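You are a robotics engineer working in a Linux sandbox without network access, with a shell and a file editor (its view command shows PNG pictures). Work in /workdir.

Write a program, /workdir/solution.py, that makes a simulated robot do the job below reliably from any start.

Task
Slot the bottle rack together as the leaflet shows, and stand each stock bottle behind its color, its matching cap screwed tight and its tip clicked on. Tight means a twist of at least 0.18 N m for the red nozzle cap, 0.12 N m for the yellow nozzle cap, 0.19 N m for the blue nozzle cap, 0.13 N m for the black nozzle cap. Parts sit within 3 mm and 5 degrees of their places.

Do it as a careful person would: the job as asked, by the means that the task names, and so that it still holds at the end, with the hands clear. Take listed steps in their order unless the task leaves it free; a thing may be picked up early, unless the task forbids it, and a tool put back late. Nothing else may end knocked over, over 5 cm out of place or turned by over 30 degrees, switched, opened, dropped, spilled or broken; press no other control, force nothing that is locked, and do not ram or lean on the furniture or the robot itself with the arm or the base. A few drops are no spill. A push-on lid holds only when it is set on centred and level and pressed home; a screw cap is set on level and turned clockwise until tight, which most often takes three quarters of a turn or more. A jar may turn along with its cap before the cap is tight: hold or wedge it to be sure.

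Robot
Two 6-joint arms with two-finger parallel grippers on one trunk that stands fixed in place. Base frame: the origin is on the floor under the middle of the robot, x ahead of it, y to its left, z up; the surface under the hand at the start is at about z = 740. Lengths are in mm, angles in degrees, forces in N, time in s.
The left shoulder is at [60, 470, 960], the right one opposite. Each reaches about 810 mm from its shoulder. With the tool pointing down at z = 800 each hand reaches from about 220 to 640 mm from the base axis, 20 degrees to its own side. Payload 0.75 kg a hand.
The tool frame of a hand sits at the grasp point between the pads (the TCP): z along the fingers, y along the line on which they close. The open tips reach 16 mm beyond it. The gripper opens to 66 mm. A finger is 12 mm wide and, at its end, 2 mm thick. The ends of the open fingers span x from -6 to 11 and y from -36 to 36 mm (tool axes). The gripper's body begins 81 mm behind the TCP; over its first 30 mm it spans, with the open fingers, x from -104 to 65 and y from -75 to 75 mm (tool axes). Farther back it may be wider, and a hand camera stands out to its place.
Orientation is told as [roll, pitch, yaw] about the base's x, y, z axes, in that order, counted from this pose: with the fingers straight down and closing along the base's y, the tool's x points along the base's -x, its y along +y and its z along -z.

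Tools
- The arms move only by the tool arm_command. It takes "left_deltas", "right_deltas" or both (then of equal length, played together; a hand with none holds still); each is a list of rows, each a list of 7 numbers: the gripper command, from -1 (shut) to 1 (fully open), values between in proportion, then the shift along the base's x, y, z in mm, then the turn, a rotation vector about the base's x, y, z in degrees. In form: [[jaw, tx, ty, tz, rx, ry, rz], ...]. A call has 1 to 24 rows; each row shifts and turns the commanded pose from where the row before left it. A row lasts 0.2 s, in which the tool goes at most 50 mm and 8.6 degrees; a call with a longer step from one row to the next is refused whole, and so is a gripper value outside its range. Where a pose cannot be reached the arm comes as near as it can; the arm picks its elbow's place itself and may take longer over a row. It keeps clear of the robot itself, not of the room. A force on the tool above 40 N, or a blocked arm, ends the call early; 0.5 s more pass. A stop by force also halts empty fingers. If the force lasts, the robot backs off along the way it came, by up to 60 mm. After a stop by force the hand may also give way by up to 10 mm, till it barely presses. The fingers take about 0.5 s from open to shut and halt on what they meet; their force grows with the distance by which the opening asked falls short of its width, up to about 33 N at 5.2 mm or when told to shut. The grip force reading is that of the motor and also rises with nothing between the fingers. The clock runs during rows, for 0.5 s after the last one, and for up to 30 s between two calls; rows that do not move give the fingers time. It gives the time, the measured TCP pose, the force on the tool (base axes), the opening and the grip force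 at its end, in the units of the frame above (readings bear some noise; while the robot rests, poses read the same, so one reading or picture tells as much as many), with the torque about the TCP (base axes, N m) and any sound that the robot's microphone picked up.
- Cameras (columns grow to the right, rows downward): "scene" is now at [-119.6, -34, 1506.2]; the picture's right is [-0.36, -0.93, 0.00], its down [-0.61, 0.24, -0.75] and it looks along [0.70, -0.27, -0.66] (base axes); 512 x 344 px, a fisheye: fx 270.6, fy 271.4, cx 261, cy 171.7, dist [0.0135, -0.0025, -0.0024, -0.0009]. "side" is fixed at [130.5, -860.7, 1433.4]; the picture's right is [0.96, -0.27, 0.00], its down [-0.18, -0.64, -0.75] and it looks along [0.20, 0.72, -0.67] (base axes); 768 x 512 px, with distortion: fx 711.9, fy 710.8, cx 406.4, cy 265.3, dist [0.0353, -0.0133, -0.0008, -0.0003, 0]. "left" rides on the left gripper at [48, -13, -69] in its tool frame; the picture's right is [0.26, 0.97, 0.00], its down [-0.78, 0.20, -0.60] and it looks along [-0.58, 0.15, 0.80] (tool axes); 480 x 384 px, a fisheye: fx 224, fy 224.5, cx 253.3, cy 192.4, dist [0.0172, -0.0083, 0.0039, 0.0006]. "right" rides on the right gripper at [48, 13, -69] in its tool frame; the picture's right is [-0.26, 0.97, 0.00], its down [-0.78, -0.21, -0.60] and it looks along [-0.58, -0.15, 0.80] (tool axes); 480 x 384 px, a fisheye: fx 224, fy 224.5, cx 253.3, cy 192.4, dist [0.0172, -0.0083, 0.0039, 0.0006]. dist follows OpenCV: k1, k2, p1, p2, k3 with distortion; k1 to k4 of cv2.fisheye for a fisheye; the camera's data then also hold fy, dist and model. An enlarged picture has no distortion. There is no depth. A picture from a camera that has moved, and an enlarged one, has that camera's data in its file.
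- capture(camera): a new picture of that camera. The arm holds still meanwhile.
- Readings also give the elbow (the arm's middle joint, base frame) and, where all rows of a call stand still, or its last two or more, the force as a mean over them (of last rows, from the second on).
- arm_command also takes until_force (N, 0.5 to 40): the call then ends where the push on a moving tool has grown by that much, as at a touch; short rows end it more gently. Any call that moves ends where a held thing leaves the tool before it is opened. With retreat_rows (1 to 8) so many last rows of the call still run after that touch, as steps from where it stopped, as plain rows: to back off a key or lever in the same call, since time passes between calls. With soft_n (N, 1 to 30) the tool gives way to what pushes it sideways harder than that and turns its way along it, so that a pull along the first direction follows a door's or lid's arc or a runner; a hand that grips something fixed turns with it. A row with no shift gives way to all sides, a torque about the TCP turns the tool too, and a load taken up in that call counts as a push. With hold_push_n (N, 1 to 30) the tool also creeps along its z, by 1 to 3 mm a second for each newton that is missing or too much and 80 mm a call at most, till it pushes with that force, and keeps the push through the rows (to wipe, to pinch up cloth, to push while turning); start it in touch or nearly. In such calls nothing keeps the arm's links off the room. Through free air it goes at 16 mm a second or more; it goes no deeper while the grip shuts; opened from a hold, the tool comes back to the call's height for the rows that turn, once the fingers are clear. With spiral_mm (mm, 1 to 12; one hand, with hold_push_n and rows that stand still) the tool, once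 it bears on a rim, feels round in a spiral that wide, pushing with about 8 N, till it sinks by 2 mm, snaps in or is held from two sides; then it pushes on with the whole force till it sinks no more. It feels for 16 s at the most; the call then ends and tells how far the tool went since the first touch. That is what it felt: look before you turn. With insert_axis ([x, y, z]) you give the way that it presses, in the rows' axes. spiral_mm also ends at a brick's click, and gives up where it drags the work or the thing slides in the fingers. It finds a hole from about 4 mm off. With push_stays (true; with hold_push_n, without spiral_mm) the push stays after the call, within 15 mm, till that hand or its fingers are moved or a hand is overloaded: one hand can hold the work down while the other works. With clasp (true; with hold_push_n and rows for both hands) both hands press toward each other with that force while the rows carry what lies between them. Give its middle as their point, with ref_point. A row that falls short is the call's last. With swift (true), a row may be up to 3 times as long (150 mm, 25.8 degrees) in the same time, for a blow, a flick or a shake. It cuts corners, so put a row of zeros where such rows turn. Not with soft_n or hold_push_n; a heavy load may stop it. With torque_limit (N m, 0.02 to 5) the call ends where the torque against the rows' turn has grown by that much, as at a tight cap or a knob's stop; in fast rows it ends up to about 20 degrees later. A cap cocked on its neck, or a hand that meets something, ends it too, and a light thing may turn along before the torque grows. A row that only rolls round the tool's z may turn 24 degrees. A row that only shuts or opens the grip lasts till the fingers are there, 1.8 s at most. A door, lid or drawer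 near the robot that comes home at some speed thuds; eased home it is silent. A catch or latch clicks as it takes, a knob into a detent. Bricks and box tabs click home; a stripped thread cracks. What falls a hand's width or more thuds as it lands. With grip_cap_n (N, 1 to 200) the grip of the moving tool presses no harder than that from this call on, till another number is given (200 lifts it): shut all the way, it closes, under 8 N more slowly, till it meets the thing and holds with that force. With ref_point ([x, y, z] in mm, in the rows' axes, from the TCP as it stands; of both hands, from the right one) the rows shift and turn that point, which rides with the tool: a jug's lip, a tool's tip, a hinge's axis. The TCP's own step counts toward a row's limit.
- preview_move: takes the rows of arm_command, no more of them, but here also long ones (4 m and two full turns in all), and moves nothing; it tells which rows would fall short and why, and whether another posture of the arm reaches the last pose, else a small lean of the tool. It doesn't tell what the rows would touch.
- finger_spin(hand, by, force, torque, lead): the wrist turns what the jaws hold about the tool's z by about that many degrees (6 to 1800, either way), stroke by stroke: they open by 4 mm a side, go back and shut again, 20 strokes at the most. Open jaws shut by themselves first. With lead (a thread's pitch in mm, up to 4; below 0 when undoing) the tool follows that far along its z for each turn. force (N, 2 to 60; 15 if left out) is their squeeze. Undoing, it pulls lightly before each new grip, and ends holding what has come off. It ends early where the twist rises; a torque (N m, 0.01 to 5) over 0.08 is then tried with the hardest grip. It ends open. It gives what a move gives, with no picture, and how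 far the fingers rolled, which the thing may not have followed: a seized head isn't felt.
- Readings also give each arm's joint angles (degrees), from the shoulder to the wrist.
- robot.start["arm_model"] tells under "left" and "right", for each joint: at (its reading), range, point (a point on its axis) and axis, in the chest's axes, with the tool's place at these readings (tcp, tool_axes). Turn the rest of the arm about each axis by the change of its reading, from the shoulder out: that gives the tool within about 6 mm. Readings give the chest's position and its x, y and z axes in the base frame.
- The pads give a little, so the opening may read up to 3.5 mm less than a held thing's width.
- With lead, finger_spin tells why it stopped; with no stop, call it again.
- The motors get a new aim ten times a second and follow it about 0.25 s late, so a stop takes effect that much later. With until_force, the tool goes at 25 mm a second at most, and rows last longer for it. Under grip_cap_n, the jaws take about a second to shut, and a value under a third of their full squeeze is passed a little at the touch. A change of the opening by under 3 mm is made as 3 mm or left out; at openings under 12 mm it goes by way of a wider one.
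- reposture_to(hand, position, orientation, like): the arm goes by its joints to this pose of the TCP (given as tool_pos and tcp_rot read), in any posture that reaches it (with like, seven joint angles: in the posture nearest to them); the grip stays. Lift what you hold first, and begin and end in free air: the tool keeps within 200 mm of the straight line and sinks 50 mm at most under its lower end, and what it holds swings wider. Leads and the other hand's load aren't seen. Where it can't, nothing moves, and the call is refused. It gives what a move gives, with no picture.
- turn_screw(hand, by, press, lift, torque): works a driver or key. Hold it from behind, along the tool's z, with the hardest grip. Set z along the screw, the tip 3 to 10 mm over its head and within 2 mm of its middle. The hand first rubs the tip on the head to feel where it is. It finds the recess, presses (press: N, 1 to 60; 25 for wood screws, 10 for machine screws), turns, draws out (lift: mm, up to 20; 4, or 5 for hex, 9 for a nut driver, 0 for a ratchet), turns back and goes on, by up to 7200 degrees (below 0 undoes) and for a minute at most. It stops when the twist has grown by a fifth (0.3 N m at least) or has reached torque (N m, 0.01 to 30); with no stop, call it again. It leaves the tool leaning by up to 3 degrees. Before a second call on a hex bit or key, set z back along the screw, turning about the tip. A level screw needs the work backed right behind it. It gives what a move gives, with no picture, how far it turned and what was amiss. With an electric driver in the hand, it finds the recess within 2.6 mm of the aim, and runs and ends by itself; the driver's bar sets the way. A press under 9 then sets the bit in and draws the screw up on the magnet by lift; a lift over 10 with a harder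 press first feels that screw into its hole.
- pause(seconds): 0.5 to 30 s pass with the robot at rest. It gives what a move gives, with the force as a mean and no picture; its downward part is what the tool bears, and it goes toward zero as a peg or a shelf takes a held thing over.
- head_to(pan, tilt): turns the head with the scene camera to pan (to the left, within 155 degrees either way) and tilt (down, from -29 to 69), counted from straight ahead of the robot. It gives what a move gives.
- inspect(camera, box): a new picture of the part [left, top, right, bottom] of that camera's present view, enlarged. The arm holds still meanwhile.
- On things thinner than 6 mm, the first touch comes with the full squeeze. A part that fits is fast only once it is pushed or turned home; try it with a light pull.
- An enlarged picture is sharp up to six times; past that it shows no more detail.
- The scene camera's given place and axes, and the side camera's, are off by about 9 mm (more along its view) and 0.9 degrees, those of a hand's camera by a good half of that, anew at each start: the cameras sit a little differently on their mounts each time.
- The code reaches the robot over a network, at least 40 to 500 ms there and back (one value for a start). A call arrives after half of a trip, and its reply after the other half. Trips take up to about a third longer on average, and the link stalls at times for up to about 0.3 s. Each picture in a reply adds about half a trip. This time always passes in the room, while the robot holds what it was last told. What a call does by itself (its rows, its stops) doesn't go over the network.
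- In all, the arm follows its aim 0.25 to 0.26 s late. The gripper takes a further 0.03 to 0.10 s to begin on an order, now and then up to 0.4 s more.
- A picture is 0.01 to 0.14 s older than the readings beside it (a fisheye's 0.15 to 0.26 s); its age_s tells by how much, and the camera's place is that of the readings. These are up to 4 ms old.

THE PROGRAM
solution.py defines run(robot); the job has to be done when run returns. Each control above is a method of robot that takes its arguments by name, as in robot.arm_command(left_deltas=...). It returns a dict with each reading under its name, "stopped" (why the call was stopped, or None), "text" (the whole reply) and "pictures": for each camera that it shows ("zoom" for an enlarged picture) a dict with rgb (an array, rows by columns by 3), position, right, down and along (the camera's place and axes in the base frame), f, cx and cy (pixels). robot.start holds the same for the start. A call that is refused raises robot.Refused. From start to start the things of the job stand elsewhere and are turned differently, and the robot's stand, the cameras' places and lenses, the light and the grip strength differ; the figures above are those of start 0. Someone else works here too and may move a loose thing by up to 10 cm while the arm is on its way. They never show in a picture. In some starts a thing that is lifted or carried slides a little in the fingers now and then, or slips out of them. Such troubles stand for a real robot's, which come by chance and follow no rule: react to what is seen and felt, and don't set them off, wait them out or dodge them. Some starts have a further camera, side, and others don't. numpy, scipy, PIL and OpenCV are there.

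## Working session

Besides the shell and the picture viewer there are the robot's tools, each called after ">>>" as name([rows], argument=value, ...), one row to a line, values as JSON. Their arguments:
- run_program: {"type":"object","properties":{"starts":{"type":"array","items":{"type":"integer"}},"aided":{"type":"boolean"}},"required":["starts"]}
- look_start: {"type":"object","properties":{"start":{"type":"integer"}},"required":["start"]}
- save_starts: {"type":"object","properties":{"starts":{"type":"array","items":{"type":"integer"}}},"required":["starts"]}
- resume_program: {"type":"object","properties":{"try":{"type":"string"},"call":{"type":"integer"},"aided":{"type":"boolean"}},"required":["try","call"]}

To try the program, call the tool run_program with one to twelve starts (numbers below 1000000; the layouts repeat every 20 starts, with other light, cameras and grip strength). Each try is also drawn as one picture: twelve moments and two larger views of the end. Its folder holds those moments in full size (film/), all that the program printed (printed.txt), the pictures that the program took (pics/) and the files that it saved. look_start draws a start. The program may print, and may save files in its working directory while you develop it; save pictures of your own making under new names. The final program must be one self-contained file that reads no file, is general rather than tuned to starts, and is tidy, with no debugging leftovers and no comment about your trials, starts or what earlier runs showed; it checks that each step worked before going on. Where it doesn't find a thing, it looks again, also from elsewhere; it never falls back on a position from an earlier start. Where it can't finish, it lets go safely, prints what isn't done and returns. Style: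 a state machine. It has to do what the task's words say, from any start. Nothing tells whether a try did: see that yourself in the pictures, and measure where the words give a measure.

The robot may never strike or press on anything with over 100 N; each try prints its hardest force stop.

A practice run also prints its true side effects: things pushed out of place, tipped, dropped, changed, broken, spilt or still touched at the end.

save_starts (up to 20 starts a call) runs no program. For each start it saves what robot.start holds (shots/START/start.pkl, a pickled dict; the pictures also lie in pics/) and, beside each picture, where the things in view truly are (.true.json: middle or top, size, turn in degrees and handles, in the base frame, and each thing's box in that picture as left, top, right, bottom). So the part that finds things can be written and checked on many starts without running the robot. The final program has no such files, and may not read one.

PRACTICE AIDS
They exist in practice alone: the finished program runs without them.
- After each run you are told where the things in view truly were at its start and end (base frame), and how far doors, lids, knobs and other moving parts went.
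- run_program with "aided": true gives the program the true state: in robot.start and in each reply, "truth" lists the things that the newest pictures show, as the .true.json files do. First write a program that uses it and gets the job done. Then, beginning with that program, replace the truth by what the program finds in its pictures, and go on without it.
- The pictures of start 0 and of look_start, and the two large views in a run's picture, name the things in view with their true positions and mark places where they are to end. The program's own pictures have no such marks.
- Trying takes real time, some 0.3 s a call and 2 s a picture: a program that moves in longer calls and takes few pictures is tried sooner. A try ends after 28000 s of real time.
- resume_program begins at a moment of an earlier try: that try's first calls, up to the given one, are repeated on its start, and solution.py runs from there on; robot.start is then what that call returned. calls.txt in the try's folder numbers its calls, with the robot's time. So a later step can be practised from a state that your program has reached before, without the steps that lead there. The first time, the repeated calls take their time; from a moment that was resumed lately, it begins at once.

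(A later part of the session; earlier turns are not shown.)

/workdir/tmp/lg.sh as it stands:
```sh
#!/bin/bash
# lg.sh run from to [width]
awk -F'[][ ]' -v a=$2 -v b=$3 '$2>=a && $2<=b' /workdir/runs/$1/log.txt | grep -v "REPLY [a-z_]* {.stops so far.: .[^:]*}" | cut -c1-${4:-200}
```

```bash
cd /workdir && tmp/lg.sh 028_start173 150 312 140 | cut -c1-135 | sed 's/ \+/ /g'
```

```text
[150 269] go 62.0 al-6.0 ac1.5 ro6.0 [-7.5 2.4 61.4 5.8 0.1 0.3] [7.2, -6.8, -1.9]
[151 269] look base 0.95/676 [-0.1 -0.2 -0. 0. -0.1 -0. ] | HELD 0.90/111 [ 1.3 0.1 -0.4 -0.3 1.1 -0.2] [424]
[151 269] BIAS divider [-0.3 -0.3 0.9] [-0.4 0.5 0.6]
[157 275] hover [-6.2 0.4 60.1 5.7 -0.4 0.2]
[158 277] go 49.5 al-6.0 ac1.5 ro6.0 [-5.5 0.4 50.4 5.8 -0.3 0.2] [1.0, -1.0, 3.1]
[159 278] go 46.9 al-6.0 ac1.5 ro6.0 [-5.5 0.5 47.6 5.8 -0.3 0.1] [0.7, -0.7, 3.1]
[160 280] go 46.6 al-6.0 [-6.2 -0.2 47.8 0.1 0.1 -0. ] [-6.5, 7.5, 0.4]
[161 281] go 36.3 al-6.0 pi-9.0 [-5.6 0. 36.4 0.1 -8.7 0.1] [6.6, -7.8, -3.5]
[162 281] look base 0.85/524 [-0.1 0.3 0.1 -0. -0. 0.1] | HELD 0.82/112 [ 1.7 0.1 -0.8 -0.2 1.5 -0.4] [283, 284]
[162 281] BIAS divider [-0.2 -0.2 0.6] [-0.2 0.9 -0. ]
[163 284] go 30.3 al-6.0 pi-9.0 [-6.2 -0.3 30.4 -0.2 -8.8 -0.1] [0.5, -1.5, 3.1]
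[164 285] go 24.8 al-6.0 pi-9.0 [-6.2 -0.2 27. -0. -8.9 0. ] [0.6, -0.2, 6.8]
[165 290] sway 29.0 23.0 [-0.7 -0.2 23.7 -0.1 -9.1 -0.4] [-6.1, 7.6, 1.3]
[166 292] go 19.7 al-0.3 pi-4.0 [-0.8 0.1 20.7 0.1 -4.1 0.2] [-6.1, 8.0, 0.3]
[167 293] go 16.7 al-0.4 pi-2.7 [-0.9 0.1 18.6 -0.1 -2.8 -0.1] [-5.7, 7.7, 3.0]
[168 294] go 14.6 al-0.5 pi-2.2 [-0.8 0.2 16.8 0.1 -2.2 -0.1] [-5.2, 8.2, 3.3]
[169 295] go 15.8 [-0.9 0. 15.6 -0.2 -0.1 -0. ] [-4.7, 6.0, 0.2]
[170 295] look base 0.95/465 [-0.1 -0.2 0.2 0.1 -0.1 -0.1] | HELD 0.84/111 [ 1.5 0.1 -0.4 -0.2 1.2 -0.2] [307, 304]
[170 295] BIAS divider [-0.4 -0.1 0.6] [-0.4 0.8 0.3]
[171 299] wriggle 5 [-0.9 0.3 8.8 -0.1 0.1 -0. ] [1.5, -1.9, -3.4]
[172 300] go -3.5 ya0.0 [ 0. 0.4 0.7 0.1 -0. -0. ] [0.1, 0.7, 6.5]
[176 305] STATE CHECK slot in divider 3 
[177 305] look base 0.95/643 [ 0.1 0.3 0.3 0.1 -0.1 0. ] | divider 0.85/81 [ 0.5 0.3 0.9 0.5 -0. 0.2] [389]
[177 305] check divider [-0.4 -0.1 0.7] 0.4
[177 305] STATE CHOOSE 
[177 305] STATE TAKE slot in divider 4 
[177 305] plan divider 0 left 6.2 [ 26. 10. 135. 1. 36. 26.] [ 55. 32. 96. 0. 53. -41.] 0
[179 310] look divider 0.95/87 [-0.6 0.3 0.5 0. 0.1 -0.4] [48]
[181 312] look divider 0.96/109 [-0.1 -0.2 0.6 0.1 0.3 0.1] [61]
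[183 315] shut divider 4.8 32.9
[185 318] STATE FIT slot in divider 4 
[187 321] look base 0.94/648 [-0.2 -0. 0.6 0.1 -0.1 -0.1] | HELD 0.74/97 [-1.2 -0.6 1.5 0. -1.5 -0.9] [384, 386]
[187 321] BIAS divider [ 0.8 -1.1 6.3] [ 0.2 -1.6 7.8]
[188 324] go 62.0 al-6.0 ac-1.5 ro-6.0 [-5.8 -2.2 61.9 -6. 0.1 0. ] [-5.6, 6.9, 0.0]
[189 324] look base 0.93/553 [-0.1 0.2 -0.1 0.1 0.1 0. ] | HELD 0.78/101 [ 0.5 -0.6 2.8 0.1 0.3 -1. ] [329, 331]
[189 324] BIAS divider [ 0.4 -2.3 4.7] [-0.4 -1.9 7.4]
[190 326] hover [-5.6 -1.5 59.2 -5.7 1.2 -0.1]
[191 328] go 49.5 al-6.0 ac-1.5 ro-6.0 [-6. -2.5 49. -6.2 0.4 0. ] [-0.3, 0.4, 2.9]
[192 330] go 45.5 al-6.0 ac-1.5 ro-6.0 [-5.5 -2.1 47.1 -6. 0.2 -0.1] [-0.7, -0.9, 3.5]
[193 331] go 46.1 al-6.0 [-5.7 -1.2 46.1 -0.2 -0.2 0.2] [6.4, -8.1, -4.2]
[194 333] go 36.3 al-6.0 pi-9.0 [-4.6 0.2 45. 0.6 -9.3 -0.3] [0.7, -0.7, 10.3]
[195 333] look base 0.82/543 [ 0.3 -0.3 0.2 0. -0.1 -0. ] | HELD 0.62/101 [-1. -0.7 1. 0.2 -1.5 -0.7] [250, 261]
[195 333] BIAS divider [-0.2 -2.2 6. ] [-0.8 -2.7 7. ]
[196 335] go 30.3 al-6.0 pi-9.0 [-6.3 0.1 29. 0. -9.1 0.1] [-3.7, 5.7, 2.3]
[197 337] go 24.8 al-6.0 pi-9.0 [-4.7 -0.4 26.1 -0.1 -9.3 0.3] [-0.6, 1.5, 6.7]
[198 342] sway 28.1 22.1 [-0.6 1.1 25.5 0.3 -9.4 0.2] [-5.4, 7.7, 8.7]
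[199 343] go 21.5 al-0.3 pi-7.0 [-0.7 1.2 25.1 0.3 -7.1 0.4] [-5.4, 7.9, 8.6]
[200 344] go 21.1 al-0.4 pi-6.3 [-0.6 1.6 24.8 0.2 -6.5 0.5] [-4.6, 7.7, 8.3]
[201 345] go 33.3 al-0.6 pi-4.0 [-4.4 -1.3 28.5 -0.4 -3.4 0.2] [-3.2, 6.4, -1.5]
[202 347] go 36.3 al-6.0 pi-9.0 [-5.1 -0.9 34.4 -0.1 -8.8 0.2] [5.1, -8.0, -3.6]
[203 347] look base 0.80/439 [-1. -1.1 0.1 -0.2 0. 0.1] | HELD 0.71/99 [-1.6 -0.3 1.5 -0.3 -2.1 -0.8] [208, 222]
[203 347] BIAS divider [ 0.6 -2.4 5.8] [ 0.1 -3.2 7.2]
[204 349] go 30.3 al-6.0 pi-9.0 [-5.6 -0.3 29.8 -0.1 -8.9 -0. ] [-5.8, 5.6, 1.6]
[205 350] go 24.8 al-6.0 pi-9.0 [-5.2 0.3 27.5 0.2 -9.2 -0.1] [-0.3, -0.3, 6.5]
[206 355] sway 29.5 23.5 [-0.1 0.9 26.5 0. -9. 0.2] [-4.1, 8.6, 4.2]
[207 357] go 22.5 al-0.0 pi-6.4 [ 0.1 0.9 25.9 0.1 -6.7 0.1] [-5.5, 9.6, 4.3]
[208 358] go 21.9 al0.0 pi-5.5 [ 0.1 0.7 25.5 -0.2 -5.8 0.2] [-5.3, 9.5, 5.6]
[209 359] go 33.3 al0.1 pi-4.0 [-0.7 0.2 33.1 0.1 -4. 0.1] [0.7, 0.6, -6.0]
[210 360] go 36.3 al-6.0 pi-9.0 [-5. -0.6 36. 0. -9.1 0.1] [5.5, -7.3, -3.3]
[211 360] look base 0.76/453 [-0.7 -0.6 0.1 -0.1 -0.1 0.6] | HELD 0.77/101 [-4. 0.1 5.3 -0.3 -5.9 -0.5] SLID [195, 202]
[211 360] BIAS divider [-0. -0.3 1.7] [-0. -0.3 1.7]
[212 362] go 30.3 al-6.0 pi-9.0 [-5.9 0.2 31. 0. -9.1 0.3] [-3.9, 6.8, 1.0]
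[213 364] go 24.8 al-6.0 pi-9.0 [-5.5 0.2 27.1 0.2 -9.2 0.1] [1.1, -1.1, 5.3]
[214 369] sway 29.1 23.1 [ 0.2 1.1 28.8 0.1 -9.2 -0.1] [-5.5, 8.9, 8.2]
[215 370] go 24.8 al0.1 pi-7.0 [ 0.3 1.1 28.9 0.2 -7.2 -0. ] [-4.2, 5.9, 4.5]
[216 371] go 24.9 al0.2 pi-7.0 [ 0.4 1.1 28.9 0.2 -7.2 -0. ] [-4.9, 7.4, 5.1]
[217 372] go 33.3 al0.4 pi-4.0 [-0.6 0.3 33.2 -0. -4.3 0.2] [-4.0, 6.5, 0.4]
[218 374] go 36.3 al-6.0 pi-9.0 [-5.9 -0.1 36.6 0.3 -8.7 -0.1] [5.2, -7.8, -2.8]
[219 374] look base 0.91/451 [-0. 0.1 0.5 -0.2 -0.1 -0.1] | HELD 0.75/102 [ 0.2 -0. 0.1 0. -0. 0. ] [267, 267]
[219 374] BIAS divider [ 0.6 -0.8 1.8] [ 0.6 -0.6 2. ]
[220 376] go 30.3 al-6.0 pi-9.0 [-5.7 -0.2 30.2 -0. -9.1 -0.1] [-0.2, -0.3, 2.7]
[221 377] go 24.8 al-6.0 pi-9.0 [-5.5 -0.2 26.4 -0. -9.1 -0.1] [-0.2, -0.8, 4.7]
[222 383] sway 28.4 22.4 [-1.3 -0.3 23.4 -0.1 -9.2 0.3] [-5.2, 7.7, 2.7]
[223 384] go 19.4 al-0.6 pi-4.2 [-1. -0. 21.4 -0.1 -4.4 -0.1] [-4.8, 8.5, 3.8]
[224 385] go 17.4 al-0.5 pi-3.1 [-1. 0.3 20.2 -0. -3.2 0. ] [-5.3, 8.9, 4.6]
[225 386] go 16.2 al-0.5 pi-2.7 [-1. 0. 19.4 -0.2 -2.7 0. ] [-5.0, 9.7, 6.4]
[226 388] go 33.3 al-1.0 pi-4.0 [-0.5 -0.5 32.6 -0.1 -3.8 0.1] [5.4, -8.2, -3.1]
[226 388] STATE RECOVER slot in divider 4 the divider's notch does not catch the wall
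[228 391] STATE FIT slot in divider 4 
[230 392] look base 0.91/619 [-0.6 -0.1 0.6 0. 0. 0.3] | HELD 0.85/100 [-0.4 -0.2 0.4 0.2 -0.6 0.1] [363, 356]
[230 392] BIAS divider [-0.3 0.1 1. ] [-0.3 0.1 1.5]
[231 395] go 62.0 al-6.0 ac-1.5 ro-6.0 [-4.2 -1.4 62.4 -5.9 -0. -0. ] [-6.7, 6.9, 0.6]
[232 395] look base 0.91/550 [-0. -0.5 0.2 0. -0. -0.1] | HELD 0.80/102 [ 0. -0.1 0.4 0.2 -0.5 0.1] [323, 326]
[232 395] BIAS divider [-0.3 -1. 1.2] [-0.4 -0.7 1.6]
[232 395] hover [-5.1 -1.3 62.9 -5.9 0. -0. ]
[233 398] go 49.5 al-6.0 ac-1.5 ro-6.0 [-4.9 -1. 51.2 -5.9 -0.1 -0.3] [0.8, -1.2, 4.1]
[234 399] go 47.7 al-6.0 ac-1.5 ro-6.0 [-4.8 -0.8 48.7 -5.9 -0. -0.3] [-1.3, 1.3, 2.8]
[235 400] go 47.7 al-6.0 [-5.6 0.3 48.1 -0. -0.1 -0.1] [6.8, -9.2, -2.6]
[236 402] go 36.3 al-6.0 pi-9.0 [-7.1 0. 36.1 0.1 -8.7 -0.1] [5.2, -6.4, -3.0]
[237 402] look base 0.92/447 [-0.1 0.1 0.2 -0.1 0.1 0.1] | HELD 0.70/100 [ 1.5 -0.3 0.4 0.1 0.3 -0.6] [261, 264]
[237 402] BIAS divider [-0.4 -2.9 4. ] [-0.7 -1.5 4.4]
[238 404] go 30.3 al-6.0 pi-9.0 [-6.8 0.2 30.2 0.3 -8.9 0.2] [1.2, -0.8, 2.9]
[239 406] go 24.8 al-6.0 pi-9.0 [-5.8 0.3 25.5 -0. -9.3 0. ] [0.6, -1.1, 2.7]
[240 411] sway 27.5 21.5 [ 0.4 1.6 28.9 0.3 -9.4 -0.2] [-6.6, 11.4, 14.1]
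[241 413] go 24.9 al0.2 pi-7.0 [ 0.6 1.5 29.2 0.2 -7.3 -0.1] [-5.9, 8.9, 8.1]
[242 414] go 25.2 al0.3 pi-7.0 [ 0.6 1.5 29.3 0.2 -7.3 -0.1] [-5.1, 9.9, 7.6]
[243 415] go 33.3 al0.6 pi-4.0 [ 0. 0.9 32.3 -0.1 -4.3 0.1] [-4.3, 7.9, 1.3]
[244 416] go 36.3 al-6.0 pi-9.0 [-5.5 0.6 35.6 0.2 -8.9 0. ] [5.9, -8.4, -3.3]
[245 416] look base 0.89/447 [ 0. -0.8 0.4 -0.1 -0.1 0.2] | HELD 0.66/101 [ 1.3 -0.5 0.5 0.3 0. -0.7] [245, 247]
[245 416] BIAS divider [ 0.3 -3. 4.2] [-0.1 -1.7 4.7]
[246 419] go 30.3 al-6.0 pi-9.0 [-6. 0.4 31.1 0. -9.2 -0.1] [1.9, -0.9, 3.6]
[247 420] go 24.8 al-6.0 pi-9.0 [-6. 0.2 26. 0.1 -9.3 -0.1] [1.6, -1.0, 3.9]
[248 426] sway 28.0 22.0 [-0.5 1.1 29.2 0.2 -9.2 0.2] [-5.1, 10.4, 11.0]
[249 427] go 25.2 al-0.2 pi-7.0 [-0.4 1. 29.1 -0.1 -7.3 0.1] [-4.4, 9.2, 6.6]
[250 428] go 25.1 al-0.2 pi-7.0 [-0.4 1. 29.1 -0.1 -7.2 0.1] [-4.9, 8.6, 5.8]
[251 429] go 33.3 al-0.4 pi-4.0 [-0.7 0.7 33.2 -0.1 -4.1 -0.1] [-4.6, 7.7, 1.1]
[252 431] go 36.3 al-6.0 pi-9.0 [-5.3 -0.1 35.6 0.1 -8.9 0.1] [5.5, -8.2, -3.8]
[253 431] look base 0.91/470 [-0.4 0. 0.1 -0.1 0. 0. ] | HELD 0.67/101 [ 1.3 -0.5 0.5 0.3 0.1 -0.7] [268, 273]
[253 431] BIAS divider [-0.3 -2.9 3.5] [-0.7 -1.6 4.1]
[254 433] go 30.3 al-6.0 pi-9.0 [-5. 0.6 31. -0. -9.1 0.1] [1.3, -2.0, 3.4]
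[255 434] go 24.8 al-6.0 pi-9.0 [-5.8 0.4 25.9 0.1 -9.1 0.1] [0.9, -1.5, 2.4]
[256 440] sway 27.9 21.9 [-0.1 1.2 28.9 0.1 -9.1 -0.1] [-7.7, 12.7, 13.6]
[257 441] go 24.9 al-0.0 pi-7.0 [ 0.1 1.2 29. 0.1 -6.9 0.1] [-6.0, 11.1, 9.0]
[258 442] go 25.0 al0.0 pi-7.0 [ 0.2 1.3 29.1 0.1 -6.9 0.1] [-5.8, 10.7, 9.0]
[259 444] go 33.3 al0.2 pi-4.0 [ 0.2 0.4 33.1 -0. -4.1 0.4] [-4.1, 6.8, 0.1]
[260 445] go 36.3 al-6.0 pi-9.0 [-5.1 0.1 36.3 -0.1 -9. 0. ] [6.0, -7.7, -3.3]
[261 445] look base 0.92/463 [-0.1 -0.6 0.1 -0.1 0. -0. ] | HELD 0.68/104 [ 1.5 -0.4 0.5 0.2 0.1 -0.7] [268, 269]
[261 445] BIAS divider [ 0.6 -3.5 4.1] [ 0.2 -2.1 4.7]
[262 447] go 30.3 al-6.0 pi-9.0 [-6.2 0.3 30.2 0.2 -9.1 -0.1] [1.1, 0.4, 3.6]
[263 449] go 24.8 al-6.0 pi-9.0 [-7.7 -0.8 26.1 -0.1 -8.6 -0.1] [-1.7, 3.5, 5.3]
[264 454] sway 28.1 22.1 [-0.5 0.5 29.2 0.1 -9.2 -0.2] [-7.4, 12.2, 12.7]
[265 456] go 25.2 al-0.2 pi-7.0 [-0.3 0.3 29.4 -0. -7. 0.1] [-5.1, 9.6, 6.7]
[266 457] go 25.4 al-0.1 pi-7.0 [-0.3 0.3 29.3 -0. -6.9 0.1] [-5.0, 9.2, 6.4]
[267 458] go 33.3 al-0.3 pi-4.0 [-0.5 -0.3 33.3 -0.2 -4. -0.1] [-3.6, 6.3, 0.5]
[267 458] STATE RECOVER slot in divider 4 the divider's notch does not catch the wall
[269 461] STATE FIT slot in divider 4 
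[271 462] look base 0.91/623 [-1.2 0.5 0.6 0. -0.1 -0.1] | HELD 0.75/101 [-0.7 -0.5 0.3 0.4 -1.2 -0.8] [351, 353]
[271 462] BIAS divider [ 0.4 -0.9 4.1] [ 0. -1.1 4.5]
[272 464] go 62.0 al-6.0 ac-1.5 ro-6.0 [-4.8 -0.5 61.6 -5.7 0. -0.1] [-5.5, 7.8, 0.2]
[273 464] look base 0.91/550 [ 0.3 -0.2 0.1 0.1 -0.1 -0. ] | HELD 0.69/103 [ 0.8 -0.5 1. 0.4 -0.8 -0.7] [308, 312]
[273 464] BIAS divider [ 0.3 -2.1 3.9] [-0.1 -0.8 4.7]
[273 464] hover [-6.6 -0.9 61.4 -5.8 0.3 -0.2]
[274 467] go 49.5 al-6.0 ac-1.5 ro-6.0 [-4.8 -0.6 50.5 -6. 0. -0.3] [0.7, -2.8, 3.2]
[275 469] go 47.0 al-6.0 ac-1.5 ro-6.0 [-4.4 -0.6 48.6 -6. 0. -0.3] [0.8, -1.2, 3.5]
[276 470] go 47.6 al-6.0 [-5.1 0.7 48.5 -0.3 -0.4 0. ] [5.9, -8.6, -3.1]
[277 472] go 36.3 al-6.0 pi-9.0 [-6. 0.1 37.5 0.1 -8.9 0.2] [5.4, -7.6, -2.7]
[278 472] look base 0.91/475 [-0.1 0.1 0.3 -0.1 -0. -0.3] | HELD 0.76/97 [-2.1 -0.7 2.4 0.7 -3.8 -0.3] SLID [270, 276]
[278 472] BIAS divider [-0.2 -0.8 1.5] [-0.2 -0.8 1.5]
[279 474] go 30.3 al-6.0 pi-9.0 [-7.8 0.3 31.3 -0.1 -8.9 -0. ] [-5.0, 8.2, 0.9]
[280 476] go 24.8 al-6.0 pi-9.0 [-7.2 0.4 26.2 0.2 -8.9 -0.2] [-1.0, 1.4, 5.4]
[281 481] sway 28.2 22.2 [-0.4 0.8 23.5 0.2 -9. -0.1] [-3.5, 8.5, 2.6]
[282 482] go 19.5 al-0.2 pi-4.3 [-0.4 0.8 21.4 0. -4.4 0.2] [-4.6, 9.0, 6.0]
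[283 484] go 17.4 al-0.2 pi-3.2 [-0.2 0.9 20.4 0.3 -3.4 -0.1] [-5.1, 8.1, 5.8]
[284 485] go 16.4 al-0.1 pi-2.8 [-0.3 0.8 19.7 0.1 -2.9 -0.1] [-6.1, 9.6, 6.1]
[285 486] go 33.3 al-0.3 pi-4.0 [-1.4 -0.1 33.2 -0. -3.9 -0.1] [5.4, -8.7, -3.3]
[286 487] go 36.3 al-6.0 pi-9.0 [-5.3 0.2 35.9 0.1 -8.8 -0.3] [5.7, -8.3, -3.1]
[287 487] look base 0.93/454 [ 0. 0. 0.2 -0. -0.1 0.2] | HELD 0.78/100 [-0.5 -0. 0.3 0. -0.5 0.2] [279, 278]
[287 487] BIAS divider [ 0.3 -1. 1.3] [ 0.3 -1.2 1.7]
[288 490] go 30.3 al-6.0 pi-9.0 [-7.1 -0.1 29.5 0. -8.9 0. ] [1.0, 0.2, 2.4]
[289 491] go 24.8 al-6.0 pi-9.0 [-6.8 0.3 26.5 0.1 -9. 0. ] [1.3, -0.5, 6.8]
[290 496] sway 28.5 22.5 [-0.1 0.2 23.5 0.1 -9.2 -0.2] [-3.9, 6.9, 2.7]
[291 498] go 19.5 al-0.0 pi-4.2 [-0.1 0.5 21.4 0.1 -4.4 0. ] [-4.2, 8.4, 2.8]
[292 499] go 17.4 al-0.0 pi-3.1 [-0. 0.7 19.8 0.2 -3.3 0.1] [-5.1, 9.3, 5.5]
[293 500] go 15.8 al-0.0 pi-2.6 [ 0.1 0.6 18.9 0. -2.9 0.1] [-4.5, 8.9, 6.3]
[294 501] go 14.9 al0.0 pi-2.4 [ 0.1 0.5 18.6 0. -2.8 0. ] [-4.3, 6.7, 5.8]
[295 502] go 33.3 al0.1 pi-4.0 [-0.6 -0.1 33.3 0.2 -4. 0.1] [5.7, -9.0, -2.6]
[296 504] go 36.3 al-6.0 pi-9.0 [-6.2 -1. 36.3 -0.1 -8.8 -0.2] [4.6, -8.3, -3.4]
[297 504] look base 0.92/452 [-0.8 0.1 0.2 -0.1 -0.1 -0. ] | HELD 0.77/97 [-0.2 -0.1 0.1 0.2 0.2 0.1] [269, 272]
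[297 504] BIAS divider [-0.4 -0.9 1.3] [-0.4 -1.2 1.4]
[298 506] go 30.3 al-6.0 pi-9.0 [-7. 0. 30.5 -0.1 -8.8 -0.1] [-0.6, -1.3, 3.1]
[299 508] go 24.8 al-6.0 pi-9.0 [-6.5 0.3 26.2 -0.1 -8.9 -0.1] [0.0, 0.2, 7.2]
[300 513] sway 28.2 22.2 [-0.7 -0. 23.4 0.1 -9.3 0.3] [-3.1, 7.3, 2.2]
[301 514] go 19.4 al-0.3 pi-4.3 [-0.6 0.5 21.6 -0.1 -4.6 0.3] [-4.3, 8.1, 4.2]
[302 516] go 17.6 al-0.3 pi-3.3 [-0.7 0.5 20.8 0.2 -3.7 0.3] [-4.4, 8.5, 4.9]
[303 517] go 16.8 al-0.3 pi-3.0 [-0.7 0.5 20.1 0.1 -3.2 0.3] [-5.0, 8.5, 6.9]
[304 518] go 33.3 al-0.7 pi-4.0 [-1.5 0.3 32.8 0.2 -4. 0.3] [5.4, -8.4, -3.7]
[305 519] go 36.3 al-6.0 pi-9.0 [-6.1 -0.3 36.8 0. -8.9 -0.1] [5.9, -8.6, -3.4]
[306 519] look base 0.92/447 [-0.3 0.2 0.3 -0.1 -0.1 -0. ] | HELD 0.78/99 [-0.6 0. 0.4 0. -0.8 0.2] [272, 270]
[306 519] BIAS divider [0.2 0.2 1.1] [ 0.2 -0. 1.5]
[307 521] go 30.3 al-6.0 pi-9.0 [-6.9 0. 31.1 -0.1 -9.4 -0. ] [-3.6, 5.7, 2.1]
[308 523] go 24.8 al-6.0 pi-9.0 [-7.5 0.2 26.2 0. -9.2 0.1] [0.0, 1.6, 5.8]
[309 528] sway 28.2 22.2 [-0.6 0.5 22.9 0.1 -9.1 0.2] [-4.9, 8.2, 3.8]
[310 530] go 18.9 al-0.3 pi-4.0 [-0.6 0.5 20.5 0.1 -4. 0.2] [-4.9, 9.0, 4.4]
[311 531] go 16.5 al-0.3 pi-2.9 [-0.4 0.4 19.5 -0.1 -3. 0.1] [-4.9, 8.5, 4.9]
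[312 532] go 15.5 al-0.2 pi-2.6 [-0.7 0.2 18.7 -0.2 -2.9 0.2] [-6.0, 8.5, 6.4]
```

```bash
cd /workdir && grep -n "sway" -m2 -B6 -A9 runs/028_start161/log.txt | cut -c1-135 | sed 's/ \+/ /g'
```

```text
50-[66 133] go 46.3 al-6.0 [-5.4 -0. 45.5 0.1 -0. -0. ] [-10.7, 8.0, 0.7]
51-[67 134] go 36.3 al-6.0 pi-9.0 [-5.4 -0.1 35.8 0. -8.6 0. ] [12.1, -8.6, -3.1]
52-[68 134] look base 0.94/378 [-0.5 -0.6 0. -0. 0.1 -0.4] | HELD 0.94/107 [ 0.5 -0.1 -0.7 -0.2 1.1 -0.3] [261]
53-[68 134] BIAS divider [ 0.2 -2.7 1.6] [-0. -2.5 1. ]
54-[69 136] go 30.3 al-6.0 pi-9.0 [-5.4 -0.3 30.2 -0. -8.8 -0.1] [-9.4, 5.5, 1.6]
55-[70 137] go 24.8 al-6.0 pi-9.0 [-5.4 -0. 26.7 0.1 -9.3 -0.2] [1.6, -0.9, 5.3]
56:[71 142] sway 28.7 22.7 [-1.7 0.4 23.3 0.1 -9.1 0.1] [-8.5, 7.3, 3.8]
57-[72 144] go 19.3 al-0.8 pi-3.9 [-1.7 0.9 21.1 0.3 -4.2 0.2] [-7.7, 6.8, 2.5]
58-[73 145] go 17.1 al-0.9 pi-2.9 [-1.5 1.1 19.4 0.1 -3.1 -0. ] [-11.6, 9.3, 3.2]
59-[74 146] go 15.4 al-0.8 pi-2.4 [-1.6 1.2 18.4 0. -2.7 -0.2] [-11.7, 10.0, 4.3]
60-[75 147] go 14.4 al-0.8 pi-2.2 [-1.7 1.3 17.5 0. -2.4 -0.3] [-11.6, 9.9, 4.6]
61-[76 148] go 33.3 al-1.7 pi-4.0 [-3.2 -1.5 30.1 -0.2 -3.5 -0.3] [12.8, -10.7, -5.1]
62-[77 149] go 36.3 al-6.0 pi-9.0 [-8.7 0.1 33.8 -0. -8.7 0. ] [12.1, -8.1, -4.3]
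63-[78 149] look base 0.62/320 [ 2.4 6.4 8.6 -1. -0.9 -1.5] | HELD 0.94/108 [ 0.3 0.1 -0.5 -0.6 0.9 -0.3] [129, 35]
64-[78 149] BIAS divider [ 0.3 -1.5 0.9] [ 0.1 -1.5 0.5]
65-[79 151] go 30.3 al-6.0 pi-9.0 [-6.2 -0.2 28. -0. -8.6 -0.2] [11.2, -8.4, -6.0]
66-[80 153] go 24.8 al-6.0 pi-9.0 [-7.7 -1.4 22.6 -0.4 -8.8 -0.1] [-5.9, 3.9, 0.9]
67:[81 158] sway 24.6 18.6 [-2. 0.5 18.3 -0.1 -9.1 -0. ] [-9.3, 7.5, 0.1]
68-[82 159] go 14.3 al-1.0 pi-3.4 [-2.1 0.8 15.1 0.3 -3.7 0.3] [-10.8, 7.3, 0.4]
69-[83 160] go 11.1 al-1.1 pi-2.4 [-2. 1.4 12. -0.2 -2.6 -0.1] [-9.7, 7.8, 0.0]
70-[84 161] go 11.0 [-1.4 1.5 13. 0.1 -0.5 0.1] [-10.6, 8.5, 1.4]
71-[85 161] look base 0.97/347 [ 0.2 -1.8 -0.5 -0.1 -0.1 1. ] | HELD 0.93/107 [ 0.5 -0.1 -0.6 -0.3 1.2 -0.3] [254]
72-[85 161] BIAS divider [ 0.9 -1.5 1.5] [ 0.7 -1.3 1. ]
73-[86 165] wriggle 5 [ 0.4 1.7 10. 0.2 -0.6 -0.1] [-7.3, 4.9, 2.3]
74-[87 167] go -3.5 ya0.0 [ 0.6 2.5 6.2 0.4 -0.7 -0.1] [-4.2, 3.3, 10.4]
75-[88 168] go -3.5 ya0.0 [ 0.6 2.4 5.7 0.4 -0.7 -0.1] [-4.5, 3.4, 8.6]
76-[89 169] go -3.5 ya2.0 [ 0.5 2.3 5.3 0.6 -0.4 1.6] [8.5, -6.3, 1.2]
```

```bash
cd /workdir && tmp/lg.sh 028_start161 86 100 140 | sed 's/ \+/ /g'; for r in 161 171 173 174 176 179; do echo $r; grep -h "go -3.5\|check divider" runs/028_start$r/log.txt | sed 's/ \+/ /g' | awk '/check/{print s, "=>", $5,$6,$7,$8,$9; s=""; next}{gsub(/[][]/," "); s=s" "$5":"$8}'; done; grep -h BIAS runs/028_start*/log.txt | sed 's/.*divider //; s/[][]/ /g' | awk '{n++; for(i=1;i<=3;i++){s[i]+=$i; q[i]+=$i*$i}} END{for(i=1;i<=3;i++) print s[i]/n, sqrt(q[i]/n-(s[i]/n)^2)}'
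```

```text
[86 165] wriggle 5 [ 0.4 1.7 10. 0.2 -0.6 -0.1] [-7.3, 4.9, 2.3]
[87 167] go -3.5 ya0.0 [ 0.6 2.5 6.2 0.4 -0.7 -0.1] [-4.2, 3.3, 10.4]
[88 168] go -3.5 ya0.0 [ 0.6 2.4 5.7 0.4 -0.7 -0.1] [-4.5, 3.4, 8.6]
[89 169] go -3.5 ya2.0 [ 0.5 2.3 5.3 0.6 -0.4 1.6] [8.5, -6.3, 1.2]
[90 170] go -3.5 ya-2.0 [ 2. 1.6 2.7 0.2 -0.5 -1.7] [-11.5, 8.4, 5.6]
[91 171] go -3.5 ya0.0 [ 1.8 1.4 1.5 0.2 -0.5 -0.3] [9.9, -6.9, -2.6]
[95 175] STATE CHECK slot in divider 1 
[96 175] look base 0.97/356 [ 1.9 -1.2 -0.4 0.1 -0.2 -0.4] | divider 0.79/84 [ 1.9 -1.1 1.2 0.8 -0.7 -0.6] [235]
[96 175] check divider [ 0. -0.9 1.3] 0.8
[96 175] STATE CHOOSE 
[96 175] STATE TAKE slot in divider 2 
[96 175] plan divider 0 left 6.5 [ 27. 18. 122. 2. 41. 21.] [ 45. 47. 67. 2. 67. -49.] 0
[98 180] look divider 0.80/96 [-0.5 0.3 -0.4 0. 0.1 -0.3] [39]
[100 182] look divider 0.97/120 [ 0.2 -0.2 0.5 0.1 0.3 0.4] [68]
161
 ya0.0:6.2 ya0.0:5.7 ya2.0:5.3 ya-2.0:2.7 ya0.0:1.5 => [ 0. -0.9 1.3] 0.8
 ya0.0:1.3 ya0.0:1.3 ya2.0:1.3 ya-2.0:1.2 ya0.0:1.2 => [-0.8 -0.2 0.5] 0.6 
 ya0.0:0.9 => [-0.5 -0.2 0.7] 0.8 
 ya0.0:1.2 ya0.0:1.2 ya2.0:1.2 ya-2.0:1.2 ya0.0:1.1 => [-0.2 -0.4 0.9] 0.8 
 ya0.0:0.1 => [ 0.1 -0.3 0.6] 0.2
171
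 ya0.0:1. ya0.0:1. ya2.0:1.3 ya-2.0:1.1 ya0.0:1.4 => [-0.2 0.7 1.7] 1.0 
 ya0.0:0.7 => [-0.4 0. 0.1] 0.0 
 ya0.0:0.5 => [-0.4 0.3 -0.2] 0.4 
 ya0.0:1.6 ya0.0:1.6 ya2.0:1.9 ya-2.0:1.6 ya0.0:1.8 => [-0.3 -0.4 0.4] 0.6 
 ya0.0:-0.9 => [-0.1 0.1 -0.5] 0.5 
173
 ya0.0:2. ya0.0:2. ya2.0:1.9 ya-2.0:1.7 ya0.0:1.5 => [0.1 0.7 1.7] 1.0 
 ya0.0:0.6 => [-0.4 0.1 -0.5] 0.4 
 ya0.0:0.7 => [-0.4 -0.1 0.7] 0.4 
 ya0.0:1.4 ya0.0:1.5 ya2.0:1.5 ya-2.0:1.4 ya0.0:1.4 => [ 0. 0. -0.4] 0.4
 ya0.0:0.6 => [ 0. 0.2 -0.9] 0.3
174
 ya0.0:2.8 ya0.0:2.3 ya2.0:2.4 ya-2.0:1.9 ya0.0:2. => [-0.2 -0.1 0.5] 0.3 
 ya0.0:1.3 ya0.0:1.3 ya2.0:1.3 ya-2.0:1.3 ya0.0:1.4 => [-0.4 0.1 0.5] 0.3 
 ya0.0:0.9 => [-0.7 -0.3 0.7] 0.7 
 ya0.0:0.9 => [-0.2 -0.3 0.8] 0.9 
 ya0.0:1.4 ya0.0:1.4 ya2.0:1.5 ya-2.0:1.4 ya0.0:1.4 => [-0.3 -0.2 0.8] 0.8 
176
 ya0.0:1.1 ya0.0:1.1 ya2.0:1.3 ya-2.0:1.2 ya0.0:1.2 => [-0.2 -0.3 0.6] 0.7 
 ya0.0:1.7 ya0.0:1.2 ya2.0:1.4 ya-2.0:1.2 ya0.0:1.2 => [-0.4 0.2 -0.1] 0.6 
 ya0.0:0.7 => [-0.2 0.2 -0.5] 0.5 
 ya0.0:1.2 ya0.0:1.2 ya2.0:1.4 ya-2.0:1.3 ya0.0:1.3 => [-0.2 -0.2 0.2] 0.7 
 ya0.0:0.2 => [ 0.2 0. -0.4] 0.7
179
 ya0.0:1.8 ya0.0:1.7 ya2.0:1.5 ya-2.0:1.4 ya0.0:1.3 => [ 0.1 -0. -0.1] 0.3
 ya0.0:0.9 => [-0.6 -0.2 0.6] 0.5 
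 ya0.0:0.9 => [-0.5 -0.2 0.6] 0.7 
 ya0.0:1.5 ya0.0:1. => [-0.2 -0. 0.7] 0.7 
 ya0.0:0.6 => [0.1 0.1 0.4] 0.5 
0.206081 0.510594
-0.422973 1.04527
1.43986 1.09955
```

```bash
cd /workdir && cat tmp/sheet.py | head -20; cat tmp/rl.py; python - <<'EOF'
import cv2,numpy as np
ims=[cv2.imread(f'/workdir/runs/028_start173/o{n:04d}.jpg')[250:768,250:800] for n in (151,187,195,287)]
cv2.imwrite('/workdir/tmp/s.png',np.vstack([np.hstack(ims[:2]),np.hstack(ims[2:])]))
EOF
```

```text
import sys,cv2,numpy as np
def sheet(paths,out,cols,scale=1.0,labels=None):
    ims=[cv2.imread(p) if isinstance(p,str) else p for p in paths]
    h=max(i.shape[0] for i in ims if i is not None);w=max(i.shape[1] for i in ims if i is not None)
    rows=(len(ims)+cols-1)//cols
    S=np.zeros((rows*h,cols*w,3),np.uint8)
    for k,i in enumerate(ims):
        if i is None: continue
        r,c=divmod(k,cols);S[r*h:r*h+i.shape[0],c*w:c*w+i.shape[1]]=i
        cv2.putText(S,str(labels[k]) if labels else str(k),(c*w+5,r*h+20),0,0.6,(0,255,0),2)
    if scale!=1: S=cv2.resize(S,None,fx=scale,fy=scale,interpolation=cv2.INTER_AREA if scale<1 else cv2.INTER_CUBIC)
    cv2.imwrite(out,S)
if __name__=='__main__':
    sheet(sys.argv[4:],sys.argv[1],int(sys.argv[2]),float(sys.argv[3]),[p.split('/')[-1][:14] for p in sys.argv[4:]])
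"""rl.py run:statecall:lookcall:arm:thing[:opening] ... -> replays looks"""
exec(open('/workdir/tmp/st.py').read())
ims=[]
def seen(scene, arm, view, best, expected, chain, fits):
    camera, bodies, free, slid = best
    s = ' | '.join('%s %.2f/%d %s' % (t.name, b.agreement, b.seen, deviation(expected @ inv(camera) @ b.T, t.T).round(1)) for t, b in zip(chain, free))
    if arm.held: s += ' | HELD %.2f/%d %s' % (free[-1].agreement, free[-1].seen, deviation(arm.eye() @ inv(camera) @ free[-1].T, arm.first_grip).round(1)) + ' SLID' * slid
    print('  look', s, [round(matched(f[2])) for f in fits]); ims.append(dev_overlay(view,camera,bodies))
def replay(spec):
    run,sc,lc,an,name,*rest=spec.split(':')
    job=load_state('/workdir/runs/%s/state_%04d.pkl'%(run,int(sc))); arm=getattr(job.hands,an)
    v=View(read_picture(run_pictures(run)[int(lc)]),arm.cast); place_arm(job,arm,v,float(rest[0]) if rest else 66); arm.picture=lambda:v
    th=[t for t in job.scene.things if t.name==name.replace('_',' ')]
    th=min([t for t in th if t.known],key=lambda t:np.linalg.norm(t.middle-arm.tool()[:3,3]))
    job.scene.look(arm,th,shift=4); return job
if __name__=='__main__':
    for spec in sys.argv[1:]: replay(spec)
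    while len(ims)%2: ims.append(ims[0]*0)
    cv2.imwrite('/workdir/tmp/s.png',cv2.resize(np.vstack([np.hstack(ims[k:k+2]) for k in range(0,len(ims),2)]),None,fx=.7,fy=.7,interpolation=cv2.INTER_AREA))
```

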